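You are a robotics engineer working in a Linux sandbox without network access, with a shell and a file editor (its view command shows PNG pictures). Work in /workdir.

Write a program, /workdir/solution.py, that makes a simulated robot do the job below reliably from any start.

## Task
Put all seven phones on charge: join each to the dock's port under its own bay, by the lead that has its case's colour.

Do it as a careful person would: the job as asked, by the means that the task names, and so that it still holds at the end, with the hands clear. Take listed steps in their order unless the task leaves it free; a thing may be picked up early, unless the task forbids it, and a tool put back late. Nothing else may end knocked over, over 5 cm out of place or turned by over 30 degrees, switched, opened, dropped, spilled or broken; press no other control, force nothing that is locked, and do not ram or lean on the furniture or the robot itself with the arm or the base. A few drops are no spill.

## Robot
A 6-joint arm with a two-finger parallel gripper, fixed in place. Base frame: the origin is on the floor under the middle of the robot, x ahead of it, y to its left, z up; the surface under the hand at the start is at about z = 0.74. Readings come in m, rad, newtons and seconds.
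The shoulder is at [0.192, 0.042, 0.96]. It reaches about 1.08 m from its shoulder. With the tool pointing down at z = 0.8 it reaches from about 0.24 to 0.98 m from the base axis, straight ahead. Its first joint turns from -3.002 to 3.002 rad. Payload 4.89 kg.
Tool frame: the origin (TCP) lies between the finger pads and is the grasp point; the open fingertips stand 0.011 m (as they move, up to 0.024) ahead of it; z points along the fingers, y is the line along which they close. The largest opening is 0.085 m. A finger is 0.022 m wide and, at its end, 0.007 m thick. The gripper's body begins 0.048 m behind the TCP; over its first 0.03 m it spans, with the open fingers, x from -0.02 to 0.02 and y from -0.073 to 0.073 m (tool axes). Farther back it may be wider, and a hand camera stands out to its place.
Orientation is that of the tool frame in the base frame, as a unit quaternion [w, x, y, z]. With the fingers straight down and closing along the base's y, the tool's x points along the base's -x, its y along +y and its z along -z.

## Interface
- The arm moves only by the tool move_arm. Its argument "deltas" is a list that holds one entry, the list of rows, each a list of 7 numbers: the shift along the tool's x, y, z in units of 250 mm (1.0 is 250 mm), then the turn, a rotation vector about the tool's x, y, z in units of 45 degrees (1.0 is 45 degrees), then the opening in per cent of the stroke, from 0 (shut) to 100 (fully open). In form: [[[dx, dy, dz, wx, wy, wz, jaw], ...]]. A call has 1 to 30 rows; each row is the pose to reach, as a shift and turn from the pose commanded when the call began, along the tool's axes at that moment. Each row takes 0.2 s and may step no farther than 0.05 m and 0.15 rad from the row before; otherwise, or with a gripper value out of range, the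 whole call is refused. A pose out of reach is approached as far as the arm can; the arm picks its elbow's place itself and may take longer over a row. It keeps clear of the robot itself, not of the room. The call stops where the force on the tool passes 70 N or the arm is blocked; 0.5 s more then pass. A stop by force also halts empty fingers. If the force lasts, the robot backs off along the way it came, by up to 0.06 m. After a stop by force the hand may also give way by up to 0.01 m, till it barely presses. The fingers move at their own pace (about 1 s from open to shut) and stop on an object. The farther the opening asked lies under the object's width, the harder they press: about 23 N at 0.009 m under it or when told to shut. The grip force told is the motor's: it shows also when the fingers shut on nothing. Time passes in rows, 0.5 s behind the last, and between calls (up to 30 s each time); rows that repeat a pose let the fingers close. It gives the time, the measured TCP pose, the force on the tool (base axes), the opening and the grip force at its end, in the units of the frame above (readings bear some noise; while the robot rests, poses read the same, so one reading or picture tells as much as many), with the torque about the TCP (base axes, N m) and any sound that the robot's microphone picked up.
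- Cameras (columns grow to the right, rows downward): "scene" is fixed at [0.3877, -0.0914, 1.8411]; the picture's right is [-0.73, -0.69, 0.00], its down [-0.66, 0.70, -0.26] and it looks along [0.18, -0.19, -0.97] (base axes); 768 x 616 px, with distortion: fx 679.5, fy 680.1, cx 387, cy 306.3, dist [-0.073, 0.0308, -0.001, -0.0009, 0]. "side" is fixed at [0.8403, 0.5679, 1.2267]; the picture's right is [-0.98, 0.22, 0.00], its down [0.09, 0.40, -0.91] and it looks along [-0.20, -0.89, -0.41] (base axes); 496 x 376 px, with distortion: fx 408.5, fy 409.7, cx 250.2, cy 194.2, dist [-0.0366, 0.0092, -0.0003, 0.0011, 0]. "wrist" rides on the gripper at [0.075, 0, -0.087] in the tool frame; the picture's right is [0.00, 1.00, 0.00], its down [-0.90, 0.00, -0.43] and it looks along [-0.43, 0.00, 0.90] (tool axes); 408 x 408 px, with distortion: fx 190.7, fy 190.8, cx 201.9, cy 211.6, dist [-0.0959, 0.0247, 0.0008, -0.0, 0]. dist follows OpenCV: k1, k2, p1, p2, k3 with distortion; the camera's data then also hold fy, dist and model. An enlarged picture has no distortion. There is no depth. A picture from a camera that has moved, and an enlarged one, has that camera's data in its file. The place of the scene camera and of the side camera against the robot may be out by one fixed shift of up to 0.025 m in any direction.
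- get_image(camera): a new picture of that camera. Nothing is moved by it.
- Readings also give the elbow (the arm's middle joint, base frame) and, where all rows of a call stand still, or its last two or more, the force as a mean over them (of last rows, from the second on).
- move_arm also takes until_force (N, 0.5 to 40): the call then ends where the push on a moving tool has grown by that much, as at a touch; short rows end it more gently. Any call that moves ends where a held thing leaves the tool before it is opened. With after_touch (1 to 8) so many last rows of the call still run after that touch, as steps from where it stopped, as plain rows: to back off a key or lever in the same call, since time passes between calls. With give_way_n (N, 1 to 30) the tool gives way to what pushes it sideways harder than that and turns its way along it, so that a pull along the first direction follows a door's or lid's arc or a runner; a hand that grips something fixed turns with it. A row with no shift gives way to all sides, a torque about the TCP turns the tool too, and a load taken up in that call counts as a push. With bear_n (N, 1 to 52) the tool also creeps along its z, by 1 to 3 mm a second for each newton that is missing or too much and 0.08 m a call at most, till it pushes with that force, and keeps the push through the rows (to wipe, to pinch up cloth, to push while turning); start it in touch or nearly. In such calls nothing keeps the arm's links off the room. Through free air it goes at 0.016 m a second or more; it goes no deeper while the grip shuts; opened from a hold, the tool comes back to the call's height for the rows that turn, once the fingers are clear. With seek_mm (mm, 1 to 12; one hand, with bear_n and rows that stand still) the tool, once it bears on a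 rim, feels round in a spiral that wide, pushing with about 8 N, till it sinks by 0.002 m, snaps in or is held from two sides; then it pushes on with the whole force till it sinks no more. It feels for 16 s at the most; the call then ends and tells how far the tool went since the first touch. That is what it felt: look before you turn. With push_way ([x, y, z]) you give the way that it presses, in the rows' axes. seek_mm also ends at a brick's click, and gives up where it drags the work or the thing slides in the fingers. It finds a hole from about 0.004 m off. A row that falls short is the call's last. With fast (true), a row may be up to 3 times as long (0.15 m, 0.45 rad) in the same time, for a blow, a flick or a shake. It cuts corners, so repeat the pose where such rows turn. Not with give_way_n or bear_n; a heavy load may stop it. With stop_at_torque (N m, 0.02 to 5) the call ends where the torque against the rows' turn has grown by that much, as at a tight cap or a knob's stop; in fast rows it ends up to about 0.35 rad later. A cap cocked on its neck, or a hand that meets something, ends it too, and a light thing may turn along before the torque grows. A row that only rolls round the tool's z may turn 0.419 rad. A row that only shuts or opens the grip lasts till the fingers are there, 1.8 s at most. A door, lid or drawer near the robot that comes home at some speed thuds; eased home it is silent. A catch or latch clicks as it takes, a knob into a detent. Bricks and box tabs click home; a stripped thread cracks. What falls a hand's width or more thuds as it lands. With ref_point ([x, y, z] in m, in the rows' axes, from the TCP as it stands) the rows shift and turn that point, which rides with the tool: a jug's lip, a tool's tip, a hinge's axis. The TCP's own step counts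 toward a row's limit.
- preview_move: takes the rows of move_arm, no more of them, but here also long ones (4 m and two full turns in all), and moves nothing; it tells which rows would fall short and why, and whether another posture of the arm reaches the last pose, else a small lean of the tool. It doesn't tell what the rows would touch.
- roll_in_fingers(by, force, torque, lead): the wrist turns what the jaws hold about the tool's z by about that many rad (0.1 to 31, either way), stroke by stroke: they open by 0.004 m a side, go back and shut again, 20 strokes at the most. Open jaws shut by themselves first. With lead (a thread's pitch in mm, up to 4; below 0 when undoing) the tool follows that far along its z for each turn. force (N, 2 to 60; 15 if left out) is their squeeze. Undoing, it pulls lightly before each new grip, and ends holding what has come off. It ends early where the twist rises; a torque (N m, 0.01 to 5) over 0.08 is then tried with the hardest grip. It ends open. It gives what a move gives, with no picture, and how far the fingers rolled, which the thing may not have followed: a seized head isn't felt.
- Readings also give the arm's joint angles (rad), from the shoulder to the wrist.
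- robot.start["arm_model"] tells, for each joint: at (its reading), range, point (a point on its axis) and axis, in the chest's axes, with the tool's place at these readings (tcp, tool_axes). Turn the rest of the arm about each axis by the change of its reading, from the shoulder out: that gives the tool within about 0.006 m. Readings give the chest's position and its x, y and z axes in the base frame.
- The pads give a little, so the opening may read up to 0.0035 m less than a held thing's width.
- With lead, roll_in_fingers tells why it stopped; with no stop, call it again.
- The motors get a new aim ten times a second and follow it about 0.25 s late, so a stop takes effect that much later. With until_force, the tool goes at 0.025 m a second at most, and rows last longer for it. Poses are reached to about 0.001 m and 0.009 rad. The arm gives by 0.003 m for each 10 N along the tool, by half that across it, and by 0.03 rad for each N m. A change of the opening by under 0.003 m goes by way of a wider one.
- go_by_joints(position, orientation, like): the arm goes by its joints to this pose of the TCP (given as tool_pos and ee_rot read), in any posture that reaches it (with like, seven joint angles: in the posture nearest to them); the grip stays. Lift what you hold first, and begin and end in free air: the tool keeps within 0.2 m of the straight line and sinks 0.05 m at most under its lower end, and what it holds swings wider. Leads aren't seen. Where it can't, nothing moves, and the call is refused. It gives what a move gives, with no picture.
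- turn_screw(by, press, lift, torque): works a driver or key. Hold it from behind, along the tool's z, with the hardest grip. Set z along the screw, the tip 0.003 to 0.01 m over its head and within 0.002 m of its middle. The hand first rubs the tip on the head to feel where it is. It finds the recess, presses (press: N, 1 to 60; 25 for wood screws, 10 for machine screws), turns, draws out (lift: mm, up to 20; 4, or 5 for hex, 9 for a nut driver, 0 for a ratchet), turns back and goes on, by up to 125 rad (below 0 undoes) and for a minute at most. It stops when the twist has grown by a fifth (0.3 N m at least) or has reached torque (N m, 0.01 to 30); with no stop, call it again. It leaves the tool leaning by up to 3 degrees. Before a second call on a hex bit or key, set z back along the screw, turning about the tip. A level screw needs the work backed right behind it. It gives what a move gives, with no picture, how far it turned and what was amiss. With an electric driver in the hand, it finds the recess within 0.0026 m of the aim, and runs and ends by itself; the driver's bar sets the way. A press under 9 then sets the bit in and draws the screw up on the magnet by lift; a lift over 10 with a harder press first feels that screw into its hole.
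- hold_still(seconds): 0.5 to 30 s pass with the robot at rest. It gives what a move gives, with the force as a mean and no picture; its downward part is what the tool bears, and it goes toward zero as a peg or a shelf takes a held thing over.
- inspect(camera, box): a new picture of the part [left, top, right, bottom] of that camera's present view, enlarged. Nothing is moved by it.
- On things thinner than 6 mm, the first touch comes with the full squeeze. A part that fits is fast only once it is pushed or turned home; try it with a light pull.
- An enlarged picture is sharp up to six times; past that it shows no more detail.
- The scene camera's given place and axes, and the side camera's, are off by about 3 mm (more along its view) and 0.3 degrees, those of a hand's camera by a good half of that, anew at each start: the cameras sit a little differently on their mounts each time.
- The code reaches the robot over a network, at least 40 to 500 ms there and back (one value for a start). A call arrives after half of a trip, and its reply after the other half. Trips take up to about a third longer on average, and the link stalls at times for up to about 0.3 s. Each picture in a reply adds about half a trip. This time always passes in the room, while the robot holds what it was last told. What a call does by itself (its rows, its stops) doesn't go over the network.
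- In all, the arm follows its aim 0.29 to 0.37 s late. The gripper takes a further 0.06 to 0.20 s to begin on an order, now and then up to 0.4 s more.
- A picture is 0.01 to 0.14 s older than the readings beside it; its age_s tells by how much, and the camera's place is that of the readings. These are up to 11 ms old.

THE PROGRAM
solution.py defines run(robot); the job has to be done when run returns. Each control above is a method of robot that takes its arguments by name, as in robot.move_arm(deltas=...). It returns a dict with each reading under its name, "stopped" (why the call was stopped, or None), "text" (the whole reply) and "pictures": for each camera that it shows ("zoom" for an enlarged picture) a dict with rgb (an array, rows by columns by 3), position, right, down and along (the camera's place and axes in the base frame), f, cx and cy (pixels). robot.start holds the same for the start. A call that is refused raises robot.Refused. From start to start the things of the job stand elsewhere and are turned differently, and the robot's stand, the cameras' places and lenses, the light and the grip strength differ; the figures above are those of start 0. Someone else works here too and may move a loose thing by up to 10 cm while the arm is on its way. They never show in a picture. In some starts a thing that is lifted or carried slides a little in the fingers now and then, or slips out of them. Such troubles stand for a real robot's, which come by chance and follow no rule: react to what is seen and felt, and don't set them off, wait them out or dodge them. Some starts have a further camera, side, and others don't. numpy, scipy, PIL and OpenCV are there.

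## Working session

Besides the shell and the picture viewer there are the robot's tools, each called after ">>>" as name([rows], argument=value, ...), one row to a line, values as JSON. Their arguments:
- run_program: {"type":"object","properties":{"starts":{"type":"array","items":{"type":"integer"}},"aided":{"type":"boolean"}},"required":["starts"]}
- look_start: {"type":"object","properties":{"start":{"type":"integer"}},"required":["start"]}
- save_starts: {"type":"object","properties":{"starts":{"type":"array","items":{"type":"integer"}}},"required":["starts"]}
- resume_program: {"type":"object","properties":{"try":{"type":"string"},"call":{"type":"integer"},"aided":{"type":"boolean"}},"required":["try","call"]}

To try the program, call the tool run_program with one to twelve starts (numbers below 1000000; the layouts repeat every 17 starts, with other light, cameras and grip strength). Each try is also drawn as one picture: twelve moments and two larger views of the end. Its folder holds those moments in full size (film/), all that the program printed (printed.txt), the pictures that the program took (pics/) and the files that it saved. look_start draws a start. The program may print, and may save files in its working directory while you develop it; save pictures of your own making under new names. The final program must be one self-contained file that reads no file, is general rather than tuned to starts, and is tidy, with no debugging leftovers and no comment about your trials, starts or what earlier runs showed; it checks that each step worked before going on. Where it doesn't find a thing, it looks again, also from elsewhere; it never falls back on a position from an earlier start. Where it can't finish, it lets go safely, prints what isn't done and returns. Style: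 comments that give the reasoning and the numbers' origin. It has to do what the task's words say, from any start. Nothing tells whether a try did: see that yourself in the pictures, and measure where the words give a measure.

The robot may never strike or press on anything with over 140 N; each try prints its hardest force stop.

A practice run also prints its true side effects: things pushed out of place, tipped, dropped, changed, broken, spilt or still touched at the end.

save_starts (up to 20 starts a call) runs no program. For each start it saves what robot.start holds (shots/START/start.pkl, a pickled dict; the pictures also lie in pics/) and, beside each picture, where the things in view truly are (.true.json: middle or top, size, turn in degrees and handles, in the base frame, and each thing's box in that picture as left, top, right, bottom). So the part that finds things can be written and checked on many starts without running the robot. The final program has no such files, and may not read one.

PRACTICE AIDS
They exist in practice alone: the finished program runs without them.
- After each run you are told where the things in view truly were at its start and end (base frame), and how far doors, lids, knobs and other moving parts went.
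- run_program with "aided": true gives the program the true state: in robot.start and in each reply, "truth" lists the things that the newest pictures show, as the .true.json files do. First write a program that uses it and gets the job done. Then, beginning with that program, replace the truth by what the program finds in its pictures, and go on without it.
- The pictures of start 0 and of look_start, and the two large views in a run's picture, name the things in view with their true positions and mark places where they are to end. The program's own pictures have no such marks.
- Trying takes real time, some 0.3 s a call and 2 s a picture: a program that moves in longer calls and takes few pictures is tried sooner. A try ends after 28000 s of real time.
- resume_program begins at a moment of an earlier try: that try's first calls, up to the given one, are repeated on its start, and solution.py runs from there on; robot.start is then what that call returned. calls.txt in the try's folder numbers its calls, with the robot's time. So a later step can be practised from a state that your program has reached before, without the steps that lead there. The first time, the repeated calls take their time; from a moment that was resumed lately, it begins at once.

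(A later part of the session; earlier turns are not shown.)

```bash
cd /workdir && cat src/e_job.py
```

```text
# ---------------------------------------------------------------- the job

FAST, CARRY, FEEL = 0.22, 0.10, 0.025   # m/s; until_force allows no more than the last
TRAVEL = 0.135          # TCP above the table: fingertips 4 cm over the phones and seated leads
GRIP_TILT = np.radians(5)               # keeps the gripper's body off the dock's front
PINCH_OPENING = 0.013   # round a cable, and narrow enough to fit into the bend
SPARE_OPENING = 0.009   # round a plug
MAP_LOW, MAP_HIGH = (-0.42, -0.76), (0.14, 0.52)
SURVEY_X = -0.14        # from above here one picture takes in all from the table's edge to the dock
OTHER_X = (-0.03, -0.30)                # from these the glare and the floor fall elsewhere
HANG_X = -0.047         # a lead laid down from here has its plugs some 7 cm before the dock
LANE_RIGHT, LANE_LEFT = 0.065, 0.088    # from a lane's middle: what its plugs and the fingers need
PARKING = (-0.66, 0.39)                 # the table runs on past both ends of the dock
SNUG = 0.0009           # a plug that stands out by more is pressed again: three times the scatter in seeing it
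PULLED = 0.0035         # the catch takes within 2 mm, and a slanted view may be out by 1.5 mm
PATIENCE = 3600         # seconds after which nothing new is begun; the job takes about 1000


class Job:
    """Works from left to right, one bay at a time.

    A seated lead can't be moved, and its loop would pin down whatever lay under it. So each bay's
    lane is cleared first, its lead is laid out straight in it, and only then plugged in.
    """

    def __init__(self, robot):
        self.arm = Arm(robot)
        self.dock = self.sockets = self.cases = None
        self.edge = MAP_LOW[0]
        self.map = Map(MAP_LOW, MAP_HIGH, 0.001)
        self.leads = {}                             # the loose leads, by bay
        self.seated = [{} for _ in range(BAYS)]     # how far each plug in an opening stands out
        self.snapped = set()                        # (bay, kind) of the plugs heard to snap in
        self.missed = [[] for _ in range(BAYS)]     # where the fingers have just missed each cable
        self.examined = set()                       # doubtful leads looked into since one was last moved
        self.dodge = [0.0] * BAYS                   # how far each lane lies beside its usual place
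        self.veer = [0.0] * BAYS                    # how far beside the hand a kinked lead's plugs land

    # ---- getting about

    def travel(self, pose, opening=None):
        """Go to a pose by way of the travelling height. Returns whether the hand got there."""
        arm = self.arm

        def raised(frame):
            return frame.shifted(max(0.0, self.dock.p[2] + TRAVEL - frame.p[2]) * UP)

        legs = [(leg, FAST) for leg in (raised(arm.aim), raised(pose), pose)]
        stopped = arm.move(*legs, opening=opening)
        if stopped == OUT_OF_REACH and arm.aim.p[2] > self.dock.p[2] + TRAVEL - 0.01:
            # the joints' way may sink 5 cm under its lower end
            stopped = (arm.move((arm.aim.shifted(0.05 * UP), FAST)) not in (None, OUT_OF_REACH)
                       or arm.go_by_joints(raised(pose).shifted(0.05 * UP)) or arm.move((pose, FAST)))
        return not stopped

    def go_look(self, place, yaw, tilt, points=None, opening=None):
        """A picture from a place and toward a heading, of these points; all in the dock's frame."""
        pose = self.arm.viewpoint(self.dock.out(place), self.dock.yaw + yaw, tilt)
        if pose is None:
            return None
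        # a picture from a few centimetres short of the place serves as well
        if not self.travel(pose, opening) and np.hypot(*(self.arm.pose.p - pose.p)[:2]) > 0.05:
            return None
        return self.arm.look(None if points is None else self.dock.out(points))

    def descend(self, pose, opening):
        """Feel down to a pose, from above all that stands here. Returns whether nothing was in the way."""
        if not self.travel(Frame([*pose.p[:2], self.dock.p[2] + TRAVEL - 0.035], pose.R), opening):
            return False
        self.arm.move((pose.shifted(0.010 * UP), FEEL), (pose.shifted(-0.002 * UP), 0.008), until_force=3)
        note('  down', pose.R.T @ (self.arm.pose.p - pose.p) * 1000)  #DBG
        return self.arm.pose.p[2] < pose.p[2] + 0.002       # a cable under a finger is 3.6 mm

    def let_go(self, opening):
        """Open just enough, and rise clear of what was held."""
        self.arm.move(opening=opening, rest=3)
        self.arm.move((self.arm.aim.shifted(-0.02 * self.arm.aim.R[:, 2] - 0.002 * self.dock.R[:, 0]), 0.04))

    def hand_fits(self, tips, yaw, opening):
        """Whether the hand, with its tips on the table here, stays off the dock and the seated plugs.

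        The fingers' linkage widens upward: by 13 mm a side at the ports' height, 31 mm at the sockets'.
        """
        parts = [(grid([0.0], span(-DOCK_HALF, DOCK_HALF, 0.005), 0), 0.036),
                 (grid(span(0, DOCK_DEPTH, 0.005), [-DOCK_HALF - 0.02, DOCK_HALF + 0.02], 0), 0.036)]
        for bay, plugs in enumerate(self.seated):
            parts += [(grid(span(-0.035, 0, 0.005), [self.mouth(bay, kind)[1]], 0),
                       kind.width / 2 + (0.013 if kind is WIDE else 0.031)) for kind in plugs]
        hand = Frame.level([*tips[:2], 0], yaw)
        return not any((abs(hand.into(points)[..., :2]) < [0.02, opening / 2 + side]).all(-1).any()
                       for points, side in parts)

    # ---- the dock

    def dock_guesses(self):
        """Where the fixed cameras put the dock (the arm may hide it), then places around the hand."""
        start = self.arm.robot.start
        for camera in ("scene", "side"):
            if camera in start["pictures"]:
                yield find_dock(View(start["pictures"][camera]))[1]
        bearing = np.arctan2(start["tool_pos"][1], start["tool_pos"][0])
        for by in (0, -0.6, 0.6, -1.2, 1.2):
            yield Frame.level(0.65 * heading(bearing + by) + TABLE_GUESS * UP, bearing + by)

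    def locate_dock(self):
        """Find the dock with the wrist camera, the second time from right in front of it."""
        for guess in self.dock_guesses():
            self.dock = guess
            for again in (False, True):
                view = self.go_look([-0.10, 0, 0.38], 0, 0)
                if view is None:
                    break
                score, self.dock = find_dock(view, self.dock if again else None, CLEAR_ROWS + 10)
                note('dock', round(score, 2), self.dock.p * 1000, round(np.degrees(self.dock.yaw), 1))  #DBG
                if score < 0.5:     # the dock scores 0.6 to 0.8, other things under 0.45
                    break
            else:
                self.cases = case_colours(view, self.dock)
                return True
        return False

    def touch_table(self):
        """Measure the table's height with the fingertips, on a bare spot."""
        arm, table = self.arm, self.map
        room = ndimage.distance_transform_edt(table.label == TABLE) * table.step
        x, y = table.points[..., 0], table.points[..., 1]
        room[(x < -0.2) | (x > -0.06)] = 0
        best = (np.minimum(room, 0.035) - 0.01 * abs(y)).argmax()
        spot = self.dock.out(table.points.reshape(-1, 3)[best] * [1, 1, 0])
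        pose = Frame(spot + tip_height(GRIP_TILT) * UP, hand_axes(self.dock.yaw, GRIP_TILT))
        touched = (self.travel(pose.shifted(0.03 * UP), WIDE.width)
                   and arm.move((pose.shifted(-0.02 * UP), 0.008), until_force=3))
        if touched:
            self.dock.p[2] = arm.pose.p[2] - tip_height(GRIP_TILT)
        note('table', self.dock.p[2] * 1000, room.ravel()[best], 'edge', self.edge)  #DBG
        return bool(touched)

    def measure_dock(self, aside):
        """Find ports and sockets to a few tenths of a millimetre, in five close views of the front."""
        views = []
        for y, yaw, tilt in [(-0.235, 0.5, 0.55), (-0.15, -0.5, 0.35), (-0.015, 0.0, 0.8),
                             (0.12, 0.55, 0.35), (0.205, -0.5, 0.55)]:
            sight = hand_axes(yaw + aside, tilt + 0.42)[:, 2]     # the camera looks 0.42 rad past the fingers
            corners = [[0, y + a, b] for a in (-0.085, 0.085) for b in (0.01, 0.07)]
            views.append(self.go_look([0, y, 0.04] - 0.22 * sight, yaw + aside, tilt, corners, FULL_OPENING))
        fit = fit_dock([view for view in views if view], self.dock)
        if fit:
            self.dock, self.arm.mount, self.sockets = fit
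        note('dock', self.dock.p * 1000, np.degrees(self.dock.yaw))  #DBG
        return bool(fit)

    def learn_dock(self):
        for aside in (0.0, 0.2, -0.2):
            if self.locate_dock():
                self.photograph(-0.15, 0.15)
                self.edge = self.map.front_edge()
                if self.touch_table() and self.measure_dock(aside):
                    return True
        return False

    def mouth(self, bay, kind):
        return bay_middle(bay) + PORT_AT if kind is WIDE else self.sockets[bay]

    def check(self, bay):
        """See from straight above which plugs sit in this bay's openings, and how deep."""
        middle = bay_middle(bay) + [-0.025, PORT_AT[1] / 2, 0]
        corners = middle + grid([-0.05, 0.03], [-0.045, 0.045], 0.05)
        view = self.go_look(middle + 0.24 * UP, 0, GRIP_TILT, corners)
        for kind in (WIDE, SMALL) if view else ():
            mouth = self.mouth(bay, kind)
            top = Map(mouth - [0.07, 0.03, 0], mouth + [0, 0.03, 0], 0.0003, mouth[2] + kind.height / 2)
            top.add(view, self.dock, self.cases, self.edge)
            out = stands_out(top, bay, kind, mouth)
            if out is not None:
                self.seated[bay][kind] = out
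                self.leads.pop(bay, None)
            elif self.tied(bay):
                self.seated[bay][kind] = np.inf
            else:
                self.seated[bay].pop(kind, None)
                self.snapped.discard((bay, kind))

    def tied(self, bay):
        """Whether the phone is on its lead, which must then be left alone: it would drag the phone along."""
        return (bay, SMALL) in self.snapped

    def home(self, bay, kinds=(WIDE, SMALL)):
        """Whether these plugs were heard to snap in, and are seen to be in place.

        The picture alone won't do: from above, a plug that droops by its tip looks seated.
        """
        return all((bay, kind) in self.snapped and self.seated[bay][kind] < PULLED for kind in kinds)

    # ---- knowing where the leads are

    def photograph(self, low, high, x=SURVEY_X):
        """Renew the map between these values of y, in strips of at most 0.32 m; other views add to it."""
        borders = np.linspace(low, high, int(np.ceil((high - low) / 0.32)) + 1)
        strips = list(zip(borders[:-1], borders[1:]))
        if self.dock.into(self.arm.aim.p)[1] > (low + high) / 2:
            strips.reverse()
        for y in np.mean(strips, axis=1):
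            band = np.array([y - 0.161, y + 0.161])
            view = self.go_look([x, y, 0.38], 0, -0.12, grid([x - 0.2, x + 0.17], band, 0))
            if view:
                if x == SURVEY_X:
                    self.map.forget(band)
                self.map.add(view, self.dock, self.cases, self.edge, band)

    def survey(self, *ranges, x=SURVEY_X):
        """Look at these ranges of y, or at the whole table, and trace the leads there anew."""
        ranges = [np.clip([low - 0.05, high + 0.05], MAP_LOW[1], MAP_HIGH[1])
                  for low, high in ranges or [(MAP_LOW[1], MAP_HIGH[1])]]
        if np.ptp(ranges) <= 0.32 * len(ranges):
            ranges = [(np.min(ranges), np.max(ranges))]
        for low, high in ranges:
            self.photograph(low, high, x)
        for bay in range(BAYS):
            lead = self.leads.pop(bay, None)
            if self.seated[bay]:
                continue
            if not lead or any(lead.sides[1] > low - 0.1 and lead.sides[0] < high + 0.1
                               for low, high in ranges):
                lead = find_lead(self.map, bay, self.edge)
            if lead:
                self.leads[bay] = lead
        keep(self.map, [l.end(k) for l in self.leads.values() for k in (WIDE, SMALL)], [l.path for l in self.leads.values()])  #DBG

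    def close_up(self, place, yaw, tilt):
        """A fine map of what is round a place, seen from above it with the hand turned to yaw."""
        place = np.array([*place[:2], 0.0])
        view = self.go_look(place + 0.2 * UP, yaw, tilt, place + grid([-0.06, 0.06], [-0.06, 0.06], 0))
        near = Map(place - 0.08, place + 0.08, 0.0004)
        if view:
            near.add(view, self.dock, self.cases, self.edge)
        return near

    def lane(self, bay):
        """y of the middle of a lead that lies ready for this bay.

        Seating the wide plug shoves the small one some 2 cm to the left; from here it then lies
        midway between its own wide plug and that of the bay before.
        """
        return bay_middle(bay)[1] + PORT_AT[1] - 0.010 + self.dodge[bay]

    def in_lane(self, y, lead):
        """The other loose leads that would lie under this one or its fingers, were it laid out at y."""
        return [other for other in self.leads.values() if other is not lead
                and ((other.path[:, 1] > y - LANE_RIGHT) & (other.path[:, 1] < y + LANE_LEFT)
                     & (other.path[:, 0] > -0.27)).any()]

    def on_top(self, lead):
        return [other for other in self.leads.values()
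                if other is not lead and lead.under(other) > other.under(lead)]

    def ready(self, lead, relaid):
        """Whether it lies so that short, straight moves seat it and its loop stays in its lane.

        A kink stays however often the lead is laid anew, so the limits widen each time.
        """
        wide, small, y = lead.end(WIDE).frame, lead.end(SMALL).frame, self.lane(lead.bay)
        slack = 0.015 * relaid
        return (lead.whole and y - 0.055 - slack < lead.sides[0] and lead.sides[1] < y + 0.05 + slack / 2
                and small.p[1] > y + 0.02 - slack / 3 and small.p[1] - wide.p[1] > 0.035
                and all(-0.12 - slack < plug.p[0] < -0.07 + slack and abs(plug.yaw) < 0.45 + 25 * slack
                        for plug in (wide, small)))

    # ---- moving a whole lead

    def grips(self, lead):
        """Grips that take this cable alone, the nearest to its middle first: (index, the hand's half turn)."""
        table, middle, costs = self.map, min(lead.middle, len(lead.path) - 11), {}
        shown = (table.label >= 0) & (abs(table.points[..., :2] - lead.path[middle]).max(-1) < 0.13)
        shown &= table.points[..., 0] > self.edge + 0.002
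        things, own = table.points[shown], table.label[shown] == lead.bay
        for i in range(middle % 3, len(lead.path), 3):
            if abs(i - middle) <= 100 and 1000 * (WIDE.length + PAD_HALF) < i < len(lead.path) - 10:
                x, y, _ = Frame.level([*lead.centred(i), 0], lead.yaw_at(i)).into(things).T
< truncated lines 281-444 >
...          # a wavy lead reaches out of its lane; a finger and half a plug take 28 mm
                needed = [other for other in self.leads.values()
                          if other is not lead and cdist(lead.path[:25], other.path).min() < 0.028]
                if not needed:
                    return lead
            needed = needed or [lead]
            for one in needed:
                needed += [other for other in self.on_top(one) if other not in needed]
            one = min(needed, key=lambda one: 2 * len(self.on_top(one)) + moved[one.bay] + 0.5 * (one is lead))
            if (not one.whole or one.standing()) and one.bay not in self.examined:
                self.examine(one)
            else:
                moved[one.bay] += 1
                self.relay(one, bay)
        return None

    # ---- one plug

    def room_at(self, near, plug, along, width, apart_from=None):
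        """Whether fingers that are open round this width can come down so far along the plug's axis."""
        side = width / 2 + span(0.002, 0.013, 0.001)
        landing = plug.frame.out(grid(along + span(-0.012, 0.012, 0.001), np.r_[side, -side], 0))
        labels = near.at(near.label, landing, order=0, outside=plug.bay)
        crowd = ((labels >= 0) & (labels != apart_from)).mean()
        if apart_from is None: note('  room', round(along * 1000), round(crowd, 3))  #DBG
        # a cable across a finger's place fills 7 % of it
        return crowd < 0.03 and self.hand_fits(plug.frame.out([along, 0, 0]), plug.frame.yaw,
                                               width + SPARE_OPENING)

    def roomy_place(self, bay, kind):
        """For the wide plug before its port; for the small one between two ports, ahead of the cables."""
        return self.mouth(bay, WIDE) + ([-0.07, 0, 0] if kind is WIDE else [-0.04, BAY_PITCH / 2, 0])

    def fetch(self, near, plug):
        """Slide a hemmed-in plug to where it has most room, held by either end or just behind it.

        Returns that place, or None if the fingers can't get at it anywhere.
        """
        arm, kind = self.arm, plug.kind
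        behind = -kind.length / 2 - PAD_HALF
        holds = ([(along, kind.width) for along in (0.0, -0.011, 0.005, -0.016, 0.010, 0.015)]
                 + [(behind - by, 2 * CABLE_RADIUS) for by in (0.002, 0.006, 0.010, 0.014)])
        along, width = next((hold for hold in holds if self.room_at(near, plug, *hold)), (None, None))
        if along is None:
            return None
        goal = Plug(plug.bay, kind, self.roomy_place(plug.bay, kind), 0.0, 0.0)
        grip = Frame([along, 0, tip_height(0) - kind.height / 2], hand_axes(0))
        if self.descend(self.dock * plug.frame * grip, width + SPARE_OPENING):
            arm.move(opening=0, rest=3)
            note('  fetch', arm.gap)  #DBG
            arm.move((arm.aim.shifted(0.003 * UP), 0.01))
            arm.move(((self.dock * goal.frame * grip).shifted(0.001 * UP), FEEL), until_force=4)
        self.let_go(width + SPARE_OPENING)
        return goal

    def get_at_plug(self, guess):
        """The plug near this place, lying flat and with room for the fingers; else None."""
        bay, kind = guess.bay, guess.kind
        for may_fetch in (True, True, False):
            near = self.close_up(guess.frame.p, np.clip(guess.frame.yaw, -0.5, 0.5), GRIP_TILT)
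            plug = find_plug(near, bay, kind, guess.frame.p, 0.045)
            if plug is None:
                return None
            other = find_plug(near, bay, SMALL if kind is WIDE else WIDE, plug.frame.p, 0.006)
            note('  plug', round(plug.score, 2), [other and round(other.score, 2)], plug.frame.p[:2] * 1000, round(np.degrees(plug.frame.yaw)))  #DBG
            if plug.score < max(0.6, other.score - 0.03 if other else 0) or abs(plug.frame.yaw) > 2.0:
                return None
            if self.room_at(near, plug, kind.grip, kind.width, apart_from=bay):
                # Its own cable may hang over it; the fingers then land clear of that and push it aside.
                for landing in sorted(span(-0.032, 0.044, 0.004), key=abs):
                    if self.room_at(near, plug, kind.grip + landing, kind.width):
                        plug.landing = landing
                        # a flat plug scores 0.8 to 0.9, one on its edge under 0.65
                        return plug if plug.score > 0.72 else None
            guess = may_fetch and self.fetch(near, plug)
            if not guess:
                return None

    def grasp(self, bay, kind, frame, landing=0.0):
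        """Take the plug whose body is at this frame. Returns that frame in the tool's, or None."""
        arm, plug = self.arm, self.dock * frame
        seat = self.dock * self.plug_at(bay, kind, kind.metal + 0.005)
        for tilt in GRIP_TILT + np.radians([0, 5, 10, 15]):      # leaning outward adds reach
            tips = np.array([kind.grip - FINGER_TIP * np.sin(tilt), 0, tip_height(tilt) - kind.height / 2])
            grip = Frame(tips, hand_axes(0, tilt))
            if all(arm.reaches(pose) for pose in (plug * grip, seat * grip, (seat * grip).shifted(0.08 * UP))):
                break
        if not self.descend((plug * grip).shifted(landing * plug.R[:, 0]), kind.width + SPARE_OPENING):
            return None
        if abs(landing) > 0.001:
            arm.move((arm.aim.shifted(0.002 * UP), 0.01))
            arm.move(((plug * grip).shifted(0.001 * UP), 0.01), until_force=3)
            note('  slid', round(landing * 1000), plug.into(arm.pose.p) * 1000 - grip.p * 1000)  #DBG
        arm.move(opening=0, rest=4)
        note('  grip', arm.gap, round(np.degrees(tilt)))  #DBG
        if abs(arm.gap - kind.width) > 0.0015:
            return None
        # the fingers centre and align the plug between them
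        return Frame(arm.pose.into(plug.p) * [1, 0, 1], grip.R.T)

    def plug_at(self, bay, kind, depth):
        """A plug's frame when its tip is this deep in its opening."""
        return Frame.level(self.mouth(bay, kind) + [depth - kind.tip, 0, 0], 0)

    def hand_at(self, bay, kind, held, depth):
        return self.dock * self.plug_at(bay, kind, depth) * held.inverse()

    def bring(self, bay, kind, held):
        """Carry the held plug to just before its opening. Returns whether it is still held there."""
        arm, ahead = self.arm, self.hand_at(bay, kind, held, -0.02)
        way = (ahead.p - arm.aim.p) * [1, 1, 0]
        # up first, so that the cable lifts off instead of sweeping the other plug round
        stopped = arm.move((arm.aim.shifted(0.01 * UP), 0.03), (ahead.shifted(0.004 * UP - 0.6 * way), 0.06),
                           (ahead, 0.05), (self.hand_at(bay, kind, held, -0.008), 0.01))
        return not stopped and arm.gap > kind.width - 0.003

    def thrust(self, bay, kind, held):
        """A plug snaps home at 10 N; the aim lies 5 mm beyond, as the arm gives 3 mm for each 10 N."""
        self.arm.move((self.hand_at(bay, kind, held, kind.metal + 0.005), 0.005), until_force=14)
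        note('  push', self.dock.R.T @ (self.arm.pose.p - self.hand_at(bay, kind, held, 0).p) * 1000, self.dock.R.T @ self.arm.force, self.arm.heard, self.arm.gap)  #DBG

    def push(self, bay, kind, held):
        """Push the held plug home. Returns whether it snapped in.

        If it meets the rim, it may be rolled in the fingers, for a twisted cable keeps a plug from
        lying flat. Then the hand leans to set it level; last of all it feels round for the opening.
        """
        arm = self.arm

        def stuck():
            return "snap" not in arm.heard and arm.gap > kind.width - 0.003

        self.thrust(bay, kind, held)
        if stuck():
            view = arm.look(arm.pose.out(grid([-0.036, 0.022], [-0.02, 0.02], 0.02)))
            roll = roll_of(view, arm.pose * held, kind)
            note('  roll', round(np.degrees(roll)))  #DBG
            if abs(roll) > 0.17:        # a flat plug reads within 0.07
                if kind is WIDE:        # down there, a greater lean would meet the neighbours' plugs
                    roll = np.clip(roll, -0.5, 0.5)
                # it stood on one edge, 3.5 mm higher for each radian
                rolled = held * Frame(0.0035 * abs(roll) * UP, turn([roll, 0, 0]))
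                arm.move((self.hand_at(bay, kind, held, -0.008), 0.01))
                if arm.move((self.hand_at(bay, kind, rolled, -0.008), 0.01), until_force=5):
                    return False
                self.thrust(bay, kind, rolled)
        if stuck():
            arm.move(rest=3, bear_n=16, seek_mm=4, push_way=(arm.aim.R.T @ self.dock.R[:, 0]).tolist())
            note('  seek', self.dock.R.T @ (arm.pose.p - self.hand_at(bay, kind, held, 0).p) * 1000, self.dock.R.T @ arm.force, arm.heard, arm.gap)  #DBG
        if "snap" in arm.heard:
            self.snapped.add((bay, kind))
            self.seated[bay][kind] = 0.0
        return "snap" in arm.heard

    def put_back(self, kind, held, place):
        """Draw the held plug straight back from the dock and set it down at this place."""
        arm = self.arm
        lying = self.dock * Frame.level([place[0], place[1], kind.height / 2], 0) * held.inverse()
        back = np.clip((arm.aim.p - lying.p) @ self.dock.R[:, 0], 0, 0.025)
        arm.move((arm.aim.shifted(-back * self.dock.R[:, 0]), 0.01))
        arm.move((lying.shifted(0.012 * UP), FEEL), (lying, 0.008), until_force=5)

    def release(self, bay, kind):
        """Let go of a plug and look at its opening. Returns where it would lie if it isn't in there."""
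        self.let_go(kind.width + SPARE_OPENING)
        x, y, _ = self.dock.into(self.arm.pose.p)
        self.check(bay)
        return Plug(bay, kind, [min(x, -0.04), y], 0.0, 0.0)

    def grasp_seated(self, bay, kind, lower=0.0):
        seat = self.plug_at(bay, kind, kind.metal - self.seated[bay][kind])
        return self.grasp(bay, kind, seat.shifted(-lower * UP))

    def take_out(self, bay, kind):
        """Draw out the plug that is seen at this opening. Returns where it lies then."""
        note('UNPLUG', bay, kind.name)  #DBG
        self.snapped.discard((bay, kind))
        held = self.grasp_seated(bay, kind, lower=0.009)        # one that hangs by its tip droops 7 mm
        nothing_there = self.arm.gap < 0.005
        if held:
            self.put_back(kind, held, self.roomy_place(bay, kind))
        guess = self.release(bay, kind)
        if nothing_there:       # what shows from above lies on the table below
            self.seated[bay].pop(kind, None)
        return guess

    def plug_in(self, guess):
        """Seat the plug that lies about here. Returns whether it is home."""
        bay, kind = guess.bay, guess.kind
        for _ in range(3):
            if kind in self.seated[bay]:        # it has slipped from the fingers part way in
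                guess = self.take_out(bay, kind)
            note('PLUG', bay, kind.name, guess.frame.p[:2] * 1000)  #DBG
            plug = kind not in self.seated[bay] and self.get_at_plug(guess)
            if not plug:
                break
            held = self.grasp(bay, kind, plug.frame, plug.landing)
            went_in = held and self.bring(bay, kind, held) and self.push(bay, kind, held)
            if held and not went_in and self.arm.gap > 0.002:
                self.put_back(kind, held, plug.frame.p)
            guess = self.release(bay, kind)
            if (bay, kind) in self.snapped:
                if SNUG < self.seated[bay][kind] < np.inf:
                    note('PRESS', bay, kind.name)  #DBG
                    held = self.grasp_seated(bay, kind)
                    if held:
                        self.thrust(bay, kind, held)
                    self.release(bay, kind)
                break
        return self.home(bay, [kind])

    def unplug(self, bay):
        """Undo a half-done bay; the small plug goes first, as it stands in the hand's way to the wide one."""
        if SMALL in self.seated[bay]:
            self.take_out(bay, SMALL)
        if list(self.seated[bay]) == [WIDE]:
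            self.take_out(bay, WIDE)

    # ---- all of it

    def in_time(self):
        if STATE['calls'] > 950: return False  #DBG
        return self.arm.reply["clock"] - self.arm.robot.start["clock"] < PATIENCE

    def charge(self, bay):
        """Connect one phone, starting over from a freshly laid lead if a step goes wrong."""
        # a seated lead in the next bay hangs over the lane's right side
        squeezed = 0.018 if any(self.seated[bay + 1:bay + 2]) else 0
        # a wavy lead falls the same way each time, so each new attempt is from another place
        for attempt, dodge in enumerate((0, 0, -0.015, 0.015, -0.03)):
            if self.tied(bay) or not self.in_time():
                return
            self.dodge[bay] = squeezed + dodge
            self.dodge[bay] += STATE.get('dodge', [0] * 7)[bay] * (not attempt)  #DBG
            self.unplug(bay)
            if self.seated[bay]:
                continue
            if attempt:
                self.survey()
            lead = self.lay_out(bay, afresh=attempt > 0)
            if lead is None:
                return
            wide, small = lead.end(WIDE), lead.end(SMALL)
            # the cable hands about a third of the wide plug's way on to the small one
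            small.frame.p += [-0.35 * wide.frame.p[0], 0.018, 0]
            if self.plug_in(wide):
                self.plug_in(small)

    def run(self):
        """Returns what isn't done."""
        if not self.learn_dock():
            return ["the dock wasn't found, so no phone is connected"]
        for _ in range(3):
            self.survey()
            for bay in range(BAYS):
                self.charge(bay)
                if bay == STATE.get('upto'): return ['dbg']  #DBG
            # later work may have pulled an earlier plug
            note('FINAL')  #DBG
            for bay in reversed(range(BAYS)):
                self.check(bay)
            if all(map(self.tied, range(BAYS))) or not self.in_time():
                break
        return [f"phone {bay + 1} from the left isn't connected" for bay in range(BAYS) if not self.home(bay)]

    def withdraw(self):
        arm = self.arm
        if arm.opening == 0:
            self.lower()
            self.let_go(arm.gap + SPARE_OPENING)
        clear = arm.aim.shifted(max(0.0, TABLE_GUESS + 0.25 - arm.aim.p[2]) * UP)
        arm.move((arm.nearest(clear) or clear, CARRY))


def run(robot):
    job = Job(robot)
    import time; t0 = time.time()  #DBG
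    stress(job)  #DBG
    try:
        undone = job.run()
    except robot.Refused as refusal:
        undone = [f"the robot refused a move ({refusal}), and the job is unfinished"]
    job.withdraw()
    print("Not done: " + "; ".join(undone) if undone else "All seven phones are connected.")
    print(round(time.time() - t0), round(time.process_time()), STATE)  #DBG
```

```bash
cd /workdir && sed -n 268,460p src/e_job.py
```

```text
                        for plug in (wide, small)))

    # ---- moving a whole lead

    def grips(self, lead):
        """Grips that take this cable alone, the nearest to its middle first: (index, the hand's half turn)."""
        table, middle, costs = self.map, min(lead.middle, len(lead.path) - 11), {}
        shown = (table.label >= 0) & (abs(table.points[..., :2] - lead.path[middle]).max(-1) < 0.13)
        shown &= table.points[..., 0] > self.edge + 0.002
        things, own = table.points[shown], table.label[shown] == lead.bay
        for i in range(middle % 3, len(lead.path), 3):
            if abs(i - middle) <= 100 and 1000 * (WIDE.length + PAD_HALF) < i < len(lead.path) - 10:
                x, y, _ = Frame.level([*lead.centred(i), 0], lead.yaw_at(i)).into(things).T
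                # square millimetres of anything but this piece of cable under or between the fingers
                crowd = ((abs(x) < PAD_HALF + 0.001) & (abs(y) < 0.016) & ~(own & (abs(y) < 0.006))).sum()
                missed = sum(np.linalg.norm(lead.path[i] - place) < 0.011 for place in self.missed[lead.bay])
                costs[i] = abs(i - middle) + crowd + 60 * missed
        for i in sorted(costs, key=costs.get):
            place = np.array([*lead.centred(i), tip_height(0)])
            if not self.hand_fits(place, lead.yaw_at(i), PINCH_OPENING):
                continue
            # Either way round grips alike; take the one that keeps the wrist off its stop,
            # both here and laid down, when the cable runs from right to left through the fingers.
            for half_turn in sorted((0, np.pi), key=lambda half_turn: max(
                    abs(wrist_turn(self.dock.out(place), self.dock.yaw + yaw + half_turn))
                    for yaw in (lead.yaw_at(i), np.pi / 2))):
                if self.arm.reaches(self.dock * Frame(place, hand_axes(lead.yaw_at(i) + half_turn))):
                    yield i, half_turn

    def pinch(self, lead, i, yaw):
        """Take the cable at this point of its path. Returns whether just one cable is held."""
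        arm, near = self.arm, self.close_up(lead.path[i], yaw, 0)
        shifts = grid(span(-0.012, 0.012, 0.0006), span(-0.012, 0.012, 0.0006), 0).reshape(-1, 3)[:, :2]
        piece = lead.path[max(i - 24, 0):i + 25]
        fits = near.at(blur(near.evidence(lead.bay), 2.5), piece + shifts[:, None]).mean(1)
        # a straight piece fits all along itself, so the least shift wins
        best = (fits - 10 * np.linalg.norm(shifts, axis=1)).argmax()
        note('  cable', i - lead.middle, fits[best].round(2), shifts[best] * 1000)  #DBG
        if fits[best] < 0:
            return False
        place = lead.centred(i) + shifts[best]
        # A second cable between the fingers would fill a sixth of that room or more. If it is a
        # seated one, it would come along with its phone.
        between = grid(span(-PAD_HALF, PAD_HALF, 0.001), span(-0.007, 0.007, 0.001), 0)
        labels = near.at(near.label, Frame.level([*place, 0], yaw).out(between), order=0, outside=HIDDEN)
        if ((labels >= 0) & (labels != lead.bay)).mean() > 0.02: note('    > foreign', ((labels >= 0) & (labels != lead.bay)).mean())  #DBG
        if ((labels >= 0) & (labels != lead.bay)).mean() > 0.1:
            return False
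        # a bend that overhangs the table droops; the fingers can follow once both are past the edge
        sink = 0.012 if place[0] < self.edge - 0.025 else 0
        grip = Frame([*place, tip_height(0) - sink], hand_axes(yaw))
        if not self.descend(self.dock * grip, PINCH_OPENING):
            return False
        arm.move(opening=0, rest=3)
        note('  pinch', arm.gap)  #DBG
        return 0.001 < arm.gap < 0.005

    def laying_path(self, y, hang, yaw):
        """From hanging with its tips at the table to lying flat: the hand swings round the tips.

        A lead laid on this arc stays straight, and its plugs tip over onto their flat sides.
        The arc ends 4 cm up: lower down, the twist in the pinched bend spreads the plugs apart.
        """
        # past the dock's ends there is room to keep farther from the table's edge
        x = HANG_X + (0.035 if abs(y) > DOCK_HALF + 0.09 else 0)
        run = min(hang, x - self.edge - 0.02)
        low = tip_height(0) + 0.003
        return [self.dock * Frame([x - run * np.cos(a), y, low + hang * np.sin(a)], hand_axes(yaw))
                for a in np.radians(span(12, 90, 6.5))[::-1]]

    def places_for(self, lead, bay):
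        """Where this lead may be laid while that bay is worked on, the best first."""
        if lead.bay == bay and not self.in_lane(self.lane(bay), lead):
            return [self.lane(bay)]
        waiting = [b for b in range(BAYS) if not self.seated[b] and b != lead.bay]

        def covers(y, b):
            return -LANE_RIGHT - 0.06 < y - self.lane(b) < LANE_LEFT + 0.055

        def cost(y):
            """About how many further moves this place would cause."""
            return (sum(0.6 + (other.bay < lead.bay) for other in self.in_lane(y, lead))
                    + any(covers(y, b) for b in waiting if b < lead.bay) + 0.5 * abs(y - self.lane(lead.bay)))

        taken = [bay] + [b for b in range(BAYS) if self.seated[b]]
        return sorted((y for y in span(*PARKING, 0.01) if not any(covers(y, b) for b in taken)), key=cost)

    def brush(self, place, yaw):
        """Lay a standing bend flat, by passing the shut fingers over it and down beyond it."""
        arm, yaw = self.arm, wrap(2 * yaw) / 2
        across = np.array([*place, tip_height(0)]) + np.outer([-0.035, 0.02, 0.055], heading(yaw + np.pi / 2))
        # the loop stands at least 35 mm high; a lying plug is 8 mm
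        path = [self.dock * Frame(point + up * UP, hand_axes(yaw))
                for point, up in zip(across, (0.026, 0.022, 0.01))]
        note('BRUSH', place * 1000, round(np.degrees(yaw)))  #DBG
        if (all(self.hand_fits(point, yaw, 0) for point in across) and all(map(arm.reaches, path))
                and self.descend(path[0], PINCH_OPENING / 2)):
            arm.move(*[(pose, FEEL) for pose in path[1:]], until_force=5)

    def examine(self, lead):
        """A lead gripped off its middle gets a lasting kink, so first get to see all of it, lying flat."""
        self.examined.add(lead.bay)
        for x in (*OTHER_X, SURVEY_X):
            note('EXAMINE', lead.bay, x, len(lead.path), lead.middle)  #DBG
            if x == SURVEY_X and lead.standing():
                self.brush(*lead.standing())
                self.survey(lead.sides)
            elif x != SURVEY_X and not lead.whole:
                self.survey(lead.sides, x=x)
            lead = self.leads.get(lead.bay, lead)

    def relay(self, lead, bay):
        """Lift a lead by its bend and lay it down pointing at the dock, wide plug on the right."""
        arm, dock = self.arm, self.dock
        self.examined.clear()
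        i, half_turn = next(self.grips(lead), (None, None))
        if i is None:
            return self.survey()
        hang = LEAD_LENGTH / 2 + 0.001 * abs(i - lead.middle) + WIDE.metal      # of the longer side
        clear = 0.03 * UP
        for y in self.places_for(lead, bay):
            laying = self.laying_path(y - self.veer[lead.bay], hang, np.pi / 2 + half_turn)
            if arm.reaches(laying[0].shifted(clear)) and arm.reaches(laying[-1]):
                break
        note('RELAY', lead.bay, 'for', bay, 'from', lead.path[i] * 1000, 'to', round(y * 1000), 'under', [o.bay for o in self.on_top(lead)], len(lead.path), half_turn > 0)  #DBG
        if not self.pinch(lead, i, lead.yaw_at(i) + half_turn):
            self.missed[lead.bay].append(lead.path[i])
            self.let_go(PINCH_OPENING)
            return self.survey()
        self.missed[lead.bay] = []
        # Rising on an arc toward the plugs peels the lead off the table without dragging it
        # through the others; the arc ends well short of the dock.
        start, ends = arm.aim, lead.path[[0, -1]].mean(0)
        over = dock.out([min(ends[0], -0.10), ends[1], tip_height(0) + hang])
        top = arm.nearest(Frame(over + clear, start.R)) or start.shifted(hang * UP + clear)
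        way = top.p - start.p
        arc = [start.shifted(way * [1 - np.cos(a), 1 - np.cos(a), np.sin(a)])
               for a in np.radians(span(4, 90, 8.6))]
        before = laying[0].shifted(clear - 0.05 * dock.R[:, 0])
        stopped = (arm.move((arc[0], 0.04), *[(pose, CARRY) for pose in arc[1:]])
                   or arm.move((before, CARRY), (laying[0].shifted(clear), 0.07), rest=3)
                   or arm.move(*[(pose, 0.07) for pose in laying]))
        if stopped and arm.gap > 0.001:
            self.lower()
        self.let_go(PINCH_OPENING)
        if stopped:
            return self.survey()
        self.survey((y - 0.05, y + 0.05), lead.sides)
        laid = self.leads.get(lead.bay)
        if laid and laid.whole and abs(i - lead.middle) < 8:
            wide, small = laid.path[[0, -1], 1] - y
            if wide < small and 0.012 < abs(wide + small) / 2 < 0.05:     # a sound lead lands within 8 mm
                self.veer[lead.bay] = np.clip(self.veer[lead.bay] + (wide + small) / 2, -0.03, 0.03)
        if lead.bay in self.leads:  #DBG
            l = self.leads[lead.bay]  #DBG
            note('  laid', *[(np.r_[(l.end(k).frame.p[:2] - [0, y]) * 1000, np.degrees(l.end(k).frame.yaw)]).round() for k in (WIDE, SMALL)], len(l.path), ((np.array(l.sides) - y) * 1000).round(), 'v%d' % (1000 * self.veer[l.bay]))  #DBG

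    def lower(self):
        """Bring what is held down to the free table, so that it needn't be dropped."""
        arm = self.arm
        place = self.dock.into(arm.aim.p)
        place = self.dock.out([np.clip(place[0] - place[2], self.edge + 0.03, -0.09), place[1], 0.045])
        arm.move((Frame(place, arm.aim.R), FEEL), until_force=5)

    def lay_out(self, bay, afresh):
        """Get this bay's lead lying ready in a clear lane. Returns the lead, or None."""
        moved = [0] * BAYS
        while sum(moved) < 14 and moved[bay] < 6 and self.in_time():
            for x in (SURVEY_X, *OTHER_X):
                if bay not in self.leads:
                    self.survey(x=x)
            lead = self.leads.get(bay)
            if lead is None:
                break
            needed = self.in_lane(self.lane(bay), lead)
            if not needed and self.ready(lead, moved[bay]) and (moved[bay] or not afresh):
                # a wavy lead reaches out of its lane; a finger and half a plug take 28 mm
                needed = [other for other in self.leads.values()
                          if other is not lead and cdist(lead.path[:25], other.path).min() < 0.028]
                if not needed:
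                    return lead
            needed = needed or [lead]
            for one in needed:
                needed += [other for other in self.on_top(one) if other not in needed]
            one = min(needed, key=lambda one: 2 * len(self.on_top(one)) + moved[one.bay] + 0.5 * (one is lead))
            if (not one.whole or one.standing()) and one.bay not in self.examined:
                self.examine(one)
            else:
                moved[one.bay] += 1
                self.relay(one, bay)
        return None

    # ---- one plug
```

```bash
cd /workdir && cat src/a_base.py src/b_arm.py
```

```text
"""Put seven phones on charge: each lead's wide plug into the dock, its small plug into the phone.

The wrist camera finds the dock, its openings and the cases' colours, and maps the leads on the
table. Then, bay by bay, the leads that are in the way are moved aside, the right one is lifted by
its bend and laid down straight before the bay, and its two plugs are pushed in until they snap.
A picture shows whether each step worked. Lengths are in metres, angles in radians.
"""
import cv2
import numpy as np
from scipy import ndimage
from scipy.optimize import least_squares, minimize
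from scipy.spatial.distance import cdist
from scipy.spatial.transform import Rotation

UP = np.array([0.0, 0.0, 1.0])
np.set_printoptions(precision=2, suppress=True, linewidth=200)  #DBG
STATE = {'calls': 0}  #DBG
def note(*a):  #DBG
    with open('log.txt', 'a') as f: print('[%d]' % STATE['calls'], *a, file=f)  #DBG
TABLE_GUESS = 0.74      # given with the task; a touch measures it

# The dock, measured in enlarged pictures. Its frame has the origin on the table under the
# middle of the front face, x into the dock and y to the left of someone who faces it.
BAYS = 7
BAY_PITCH = 0.088
DOCK_HALF, DOCK_DEPTH, DOCK_HEIGHT = 0.312, 0.24, 0.067     # height with the phones
PHONE_HALF, PHONE_LENGTH, PHONE_RIM = 0.0395, 0.160, 0.006
PORT_AT = np.array([0.0, -0.030, 0.025])        # from the middle of its bay
SOCKET_AT = np.array([-0.002, 0.0, 0.060])


def bay_middle(bay):
    return np.array([0.0, ((BAYS - 1) / 2 - bay) * BAY_PITCH, 0.0])


def heading(yaw):
    return np.array([np.cos(yaw), np.sin(yaw), 0.0])


def wrap(angle):
    return (angle + np.pi) % (2 * np.pi) - np.pi


def turn(vector):
    return Rotation.from_rotvec(vector).as_matrix()


def turn_between(a, b):
    """Rotation vector that takes the axes a to the axes b, in the frame they are given in."""
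    return Rotation.from_matrix(b @ a.T).as_rotvec()


class Frame:
    """A place and three axes (the columns of R)."""

    def __init__(self, p, R):
        self.p, self.R = np.array(p, float), np.array(R, float)

    @classmethod
    def level(cls, p, yaw):
        return cls(p, turn(yaw * UP))

    @property
    def yaw(self):
        return np.arctan2(self.R[1, 0], self.R[0, 0])

    def out(self, points):
        return np.asarray(points, float) @ self.R.T + self.p

    def into(self, points):
        return (np.asarray(points, float) - self.p) @ self.R

    def __mul__(self, other):
        return Frame(self.out(other.p), self.R @ other.R)

    def inverse(self):
        return Frame(-self.p @ self.R, self.R.T)

    def shifted(self, by):
        return Frame(self.p + by, self.R)


class View:
    """A picture with its camera. mount: shift and turn of the camera from its given place."""

    def __init__(self, picture, mount=np.zeros(6)):
        self.rgb = np.asarray(picture["rgb"], np.float32)
        axes = np.array([picture[k] for k in ("right", "down", "along")], float).T
        self.given = Frame(picture["position"], Rotation.from_matrix(axes).as_matrix())
        self.f = np.array([picture["f"], picture.get("fy", picture["f"])], float)
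        self.centre = np.array([picture["cx"], picture["cy"]], float)
        self.dist = picture.get("dist")
        self.remount(mount)

    def remount(self, mount):
        self.camera = self.given * Frame(mount[:3], turn(mount[3:]))

    def project(self, points):
        q = self.camera.into(points)
        depth = np.maximum(q[..., 2], 1e-6)
        x, y = np.clip(q[..., 0] / depth, -3, 3), np.clip(q[..., 1] / depth, -3, 3)
        if self.dist is not None:
            k1, k2, p1, p2, k3 = self.dist
            r2 = x * x + y * y
            s = 1 + r2 * (k1 + r2 * (k2 + r2 * k3))
            x, y = (x * s + 2 * p1 * x * y + p2 * (r2 + 2 * x * x),
                    y * s + 2 * p2 * x * y + p1 * (r2 + 2 * y * y))
        return np.stack([x, y], -1) * self.f + self.centre

    def sample(self, points, image=None):
        """Colours at a grid of points in the room, and which of the points are in view."""
        uv = self.project(points).astype(np.float32)
        rows, cols = self.rgb.shape[:2]
        seen = (uv >= 0).all(-1) & (uv[..., 0] <= cols - 1) & (uv[..., 1] <= rows - 1)
        return cv2.remap(self.rgb if image is None else image, uv[..., 0], uv[..., 1],
                         cv2.INTER_LINEAR, borderMode=cv2.BORDER_REPLICATE), seen


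def span(low, high, step):
    return np.arange(low, high + step / 2, step)


def grid(xs, ys, z):
    """Points of a level grid; x runs along the rows' index and y along the columns'."""
    x, y = np.meshgrid(xs, ys, indexing="ij")
    return np.stack([x, y, np.full_like(x, z)], -1)


def blur(image, sigma):
    return cv2.GaussianBlur(image, (0, 0), sigma)


# ---------------------------------------------------------------- finding the dock

def dock_pattern(step):
    """The dock from above: bright rims round dark screens, a dark back, the table around."""
    xs, ys = span(-0.03, DOCK_DEPTH + 0.03, step), span(-DOCK_HALF - 0.03, DOCK_HALF + 0.03, step)
    x, y = np.meshgrid(span(xs[0], xs[-1], step / 3), span(ys[0], ys[-1], step / 3), indexing="ij")
    pattern = np.where((x > -0.01) & (x < DOCK_DEPTH) & (abs(y) < DOCK_HALF), 0.2, 0.6)
    across = abs((y + BAY_PITCH / 2) % BAY_PITCH - BAY_PITCH / 2)
    inset = np.minimum(PHONE_HALF - across, PHONE_LENGTH / 2 - abs(x - SOCKET_AT[0] - PHONE_LENGTH / 2))
    inset[abs(y) > BAYS * BAY_PITCH / 2] = -1
    pattern[inset > 0] = 1.0
    pattern[inset > PHONE_RIM] = 0.0
    return blur(pattern.astype(np.float32), 3)[::3, ::3].copy(), np.array([xs[0], ys[0], 0.0])


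def find_dock(view, around=None, hidden_below=None):
    """Best match of the dock's top in a picture: (correlation, the dock's frame).

    The picture is laid out on the plane of the phones' tops for each turn of the dock.
    """
    value = np.log(view.rgb.max(-1) + 8)
    value = np.clip(value - np.median(value), -1.2, 0.5)
    if hidden_below is not None:
        value[hidden_below:] = -0.6

    def search(step, middle, reach, yaws):
        pattern, corner = dock_pattern(step)
        xs = span(corner[0] - reach, DOCK_DEPTH + 0.03 + reach, step)
        ys = span(corner[1] - reach, -corner[1] + reach, step)
        points = grid(xs, ys, DOCK_HEIGHT)
        best = (-1.0, Frame.level(middle, yaws[0]))
        for yaw in yaws:
            frame = Frame.level(middle, yaw)
            top, seen = view.sample(frame.out(points), value)
            top[~seen] = -0.3
            match = cv2.matchTemplate(blur(top, 0.8), pattern, cv2.TM_CCOEFF_NORMED)
            # the ports face the robot, with room for the leads between its stand and them
            match[middle @ heading(yaw) + xs[:len(match)] - corner[0] < 0.42] = -1
            i, j = np.unravel_index(match.argmax(), match.shape)
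            if match[i, j] > best[0]:
                best = (float(match[i, j]), Frame.level(frame.out(np.array([xs[i], ys[j], 0.0]) - corner), yaw))
        return best

    if around is None:
        rough = search(0.008, TABLE_GUESS * UP, 1.0, np.radians(np.arange(-180, 180, 4)))[1]
    else:
        rough = search(0.006, around.p, 0.2, around.yaw + np.radians(span(-21, 21, 3)))[1]
    return search(0.003, rough.p, 0.03, rough.yaw + np.radians(span(-4, 4, 0.5)))


# ---------------------------------------------------------------- the arm

FINGER_TIP = 0.024      # the nearly shut fingers end this far ahead of the TCP
PAD_HALF = 0.011
FULL_OPENING = 0.085
ROW_TIME = 0.2
CLEAR_ROWS = 235        # the gripper hides the wrist picture below this row
FINGERS_DOWN = np.diag([-1.0, 1.0, -1.0])
OUT_OF_REACH = "out of reach"


def hand_axes(yaw, tilt=0.0, roll=0.0):
    """Fingers down with their front edge toward yaw; tilt swings their tips ahead, roll to the left."""
    return turn(yaw * UP) @ turn([roll, -tilt, 0]) @ FINGERS_DOWN


def hand_angles(R):
    """The reverse of hand_axes."""
    z, w = Rotation.from_matrix(R @ FINGERS_DOWN).as_quat()[2:]
    yaw = wrap(2 * np.arctan2(z, w))
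    swing = Rotation.from_matrix(turn(-yaw * UP) @ R @ FINGERS_DOWN).as_rotvec()
    return np.array([yaw, -swing[1], swing[0]])


def tip_height(tilt):
    """Height of the TCP when the fingertips touch the table."""
    return FINGER_TIP * np.cos(tilt) + PAD_HALF * np.sin(tilt)


def wrist_turn(place, yaw):
    """About how far from its middle the last joint stands; the arm's plane passes 0.13 m off its axis."""
    return wrap(yaw - np.arctan2(place[1], place[0]) + 0.25)


class Arm:
    """Moves to poses in the base frame, which move_arm wants as steps from its last aim."""

    def __init__(self, robot):
        self.robot, self.reply = robot, robot.start
        self.aim = self.pose
        self.doubt = 0.0005 ** 2        # variance of our idea of the aim
        self.opening = FULL_OPENING
        self.heard = ""
        self.mount = np.zeros(6)
        self.lens = View(robot.start["pictures"]["wrist"])
        self.camera_on_hand = self.pose.inverse() * self.lens.given
        self.model = {k: np.array(v, float) for k, v in robot.start["arm_model"].items()}
        self.chest = Frame(robot.start["chest position"], np.array(robot.start["chest axes"]).T)

    @property
    def pose(self):
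        w, x, y, z = self.reply["ee_rot"]
        return Frame(self.reply["tool_pos"], Rotation.from_quat([x, y, z, w]).as_matrix())

    @property
    def force(self):
        return np.array(self.reply.get("mean force", self.reply["ft_force"]), float)

    @property
    def gap(self):
        return self.reply["finger_gap"]

    def _forward(self, angles):
        m, frame = self.model, self.chest
        for point, axis, change in zip(m["point"], m["axis"], angles - m["at"]):
            R = turn(axis * change)
            frame = frame * Frame(point - R @ point, R)
        return frame * Frame(m["tcp"], m["tool_axes"].T)

    def reaches(self, pose):
        """Whether the present posture gets there with some room left in every joint."""
        low, high = self.model["range"].T.copy()
        free = high > low
        low, high = low[free] + 0.06, high[free] - 0.06
        low[2] += 0.25      # a nearly straight elbow places the hand badly
        angles = np.array(self.reply["joint angles"], float)
        guess = angles[free]
        guess[0] += wrap(np.arctan2(pose.p[1], pose.p[0]) - np.arctan2(self.aim.p[1], self.aim.p[0]))
        guess[-1] = wrap(guess[0] - hand_angles(pose.R)[0])

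        def miss(q):
            angles[free] = q
            got = self._forward(angles)
            return np.r_[got.p - pose.p, 0.3 * turn_between(got.R, pose.R)]

        fit = least_squares(miss, np.clip(guess, low + 0.01, high - 0.01), bounds=(low, high),
                            xtol=1e-4, ftol=1e-4, max_nfev=25)
        if np.linalg.norm(fit.fun) > 0.001:
            return False
        # The model lacks the robot's body, which is in the way close by and once the first joint
        # has swung some 1.9 rad; there the robot itself is asked.
        if abs(fit.x[0]) < 1.75 and np.hypot(*pose.p[:2]) > 0.38:
            return True
        level = hand_angles(self.aim.R)[0] - hand_angles(pose.R)[0]
        STATE['calls'] += 1  #DBG
        rows = self._rows([Frame(pose.p, turn(level * UP) @ pose.R)])
        return "body" not in self.robot.preview_move(deltas=rows)["text"]

    @staticmethod
    def _angles(pose):
        """The hand's angles, with the yaw unwrapped so that no turn leads through the last joint's stop."""
        angles = hand_angles(pose.R)
        angles[0] = np.arctan2(pose.p[1], pose.p[0]) - 0.25 + wrist_turn(pose.p, angles[0])
        return angles

    def _path(self, start, goal, speed):
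        first, last = self._angles(start), self._angles(goal)
        # a row may turn 0.15 rad
        count = int(np.ceil(max(np.linalg.norm(goal.p - start.p) / (speed * ROW_TIME),
                                np.linalg.norm(last - first) / 0.125, 1e-3)))
        return [Frame(start.p + s * (goal.p - start.p), hand_axes(*(first + s * (last - first))))
                for s in np.arange(1, count) / count] + [goal]

    def move(self, *legs, opening=None, rest=0, **options):
        """Run along legs of (pose, speed in m/s). Returns why it was stopped, or None."""
        if opening is not None:
            self.opening = opening
        path = []
        for goal, speed in legs:
            path += self._path(path[-1] if path else self.aim, goal, speed)
        path += [path[-1] if path else self.aim] * (rest if path else max(rest, 1))
        self.heard = ""
        while path:
            # 30 rows to a call, and under half a turn, where a rotation vector would flip
            count = 1
            while count < min(30, len(path)) and np.linalg.norm(turn_between(self.aim.R, path[count].R)) < 2.8:
                count += 1
            part, path = path[:count], path[count:]
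            stopped = self._send(part, options)
            if stopped:
                return stopped
        return None

    def _rows(self, path):
        rows = [[*(self.aim.into(f.p) / 0.25), *(self.aim.R.T @ turn_between(self.aim.R, f.R) / (np.pi / 4)),
                 100 * self.opening / FULL_OPENING] for f in path]
        return [np.round(rows, 6).tolist()]

    def _send(self, path, options):
        start = self.aim
        self.reply = self.robot.move_arm(deltas=self._rows(path), **options)
        self.heard += str(self.reply.get("heard", ""))
        stopped, pose = self.reply["stopped"], self.pose
        if not stopped and OUT_OF_REACH in self.reply["text"]:
            stopped = OUT_OF_REACH
        STATE['calls'] += 1  #DBG
        if (stopped and 'as was asked' not in stopped) or self.heard not in ('', 'snap'): note('    >', stopped, '|', self.heard, '|', self.force, [l for l in self.reply['text'].split('\n') if OUT_OF_REACH in l])  #DBG
        points = np.array([start.p] + [f.p for f in path])
        steps = np.linalg.norm(np.diff(points, axis=0), axis=1)
        if stopped and "row's line" in stopped:
            # the aim stays on the path, as far along as the hand got
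            shares = np.linspace(0, 1, 41)[:, None, None]
            line = points[:-1] + shares * np.diff(points, axis=0)
            k, row = np.unravel_index(np.linalg.norm(line - pose.p, axis=-1).argmin(), line.shape[:2])
            self.aim = Frame(line[k, row], min(path, key=lambda f: np.linalg.norm(turn_between(f.R, pose.R))).R)
            self.doubt += 0.0005 ** 2
        elif stopped or "bear_n" in options or np.linalg.norm(pose.p - path[-1].p) > 0.015:
            self.aim, self.doubt = pose, 0.001 ** 2
        else:
            self.aim = path[-1]
            self.doubt += (0.001 * steps.sum()) ** 2
            if np.linalg.norm(self.force) < 2 and steps.sum() > 0.003:
                # The free hand scatters round the true aim: 0.4 mm after slow rows, 1.3 mm after
                # quick ones. Averaging these misses keeps our idea of the aim from drifting.
                scatter = 0.0004 if steps[steps > 0][-1] < 0.0025 else 0.0013
                gain = self.doubt / (self.doubt + scatter ** 2)
                self.doubt *= 1 - gain
                self.aim = Frame(self.aim.p + gain * (pose.p - self.aim.p),
                                 turn(0.05 * turn_between(self.aim.R, pose.R)) @ self.aim.R)
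        return stopped

    def go_by_joints(self, pose):
        """For where a straight line leaves the arm's reach. Returns why it failed, or None."""
        x, y, z, w = Rotation.from_matrix(pose.R).as_quat()
        STATE['calls'] += 1; note('    > by joints')  #DBG
        try:
            self.reply = self.robot.go_by_joints(position=pose.p.tolist(), orientation=[w, x, y, z],
                                                 like=list(self.reply["joint angles"]))
        except self.robot.Refused:
            return OUT_OF_REACH
        self.aim, self.doubt = self.pose, 0.001 ** 2
        return self.reply["stopped"]

    def look(self, points=None):
        """A wrist picture, enlarged to just take in these points if there are any."""
        STATE['calls'] += 1  #DBG
        if points is None:
            return View(self.robot.get_image(camera="wrist")["pictures"]["wrist"], self.mount)
        self.lens.camera = self.pose * self.camera_on_hand
        uv = self.lens.project(points).reshape(-1, 2)
        size = self.lens.rgb.shape[1]
        half = np.clip(np.ptp(uv, axis=0).max() / 2, size / 12, size / 2)       # sharp up to six times
        middle = np.clip((uv.min(0) + uv.max(0)) / 2, half, size - half)
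        box = [int(round(v)) for v in np.r_[middle - half, middle + half]]
        return View(self.robot.inspect(camera="wrist", box=box)["pictures"]["zoom"], self.mount)

    def nearest(self, pose):
        """This pose, moved toward the middle of the arm's room as far as it takes to reach it; or None."""
        middle = 0.6 * heading(np.clip(np.arctan2(pose.p[1], pose.p[0]), -1.3, 1.3))
        way = heading(np.arctan2(middle[1] - pose.p[1], middle[0] - pose.p[0]))
        return next(filter(self.reaches, (pose.shifted(by * way) for by in span(0, 0.3, 0.015))), None)

    def viewpoint(self, place, yaw, tilt):
        """The pose that puts the camera at this place, or as near to it as the arm reaches."""
        R = hand_axes(yaw, tilt)
        return self.nearest(Frame(place - R @ self.camera_on_hand.p, R))
```

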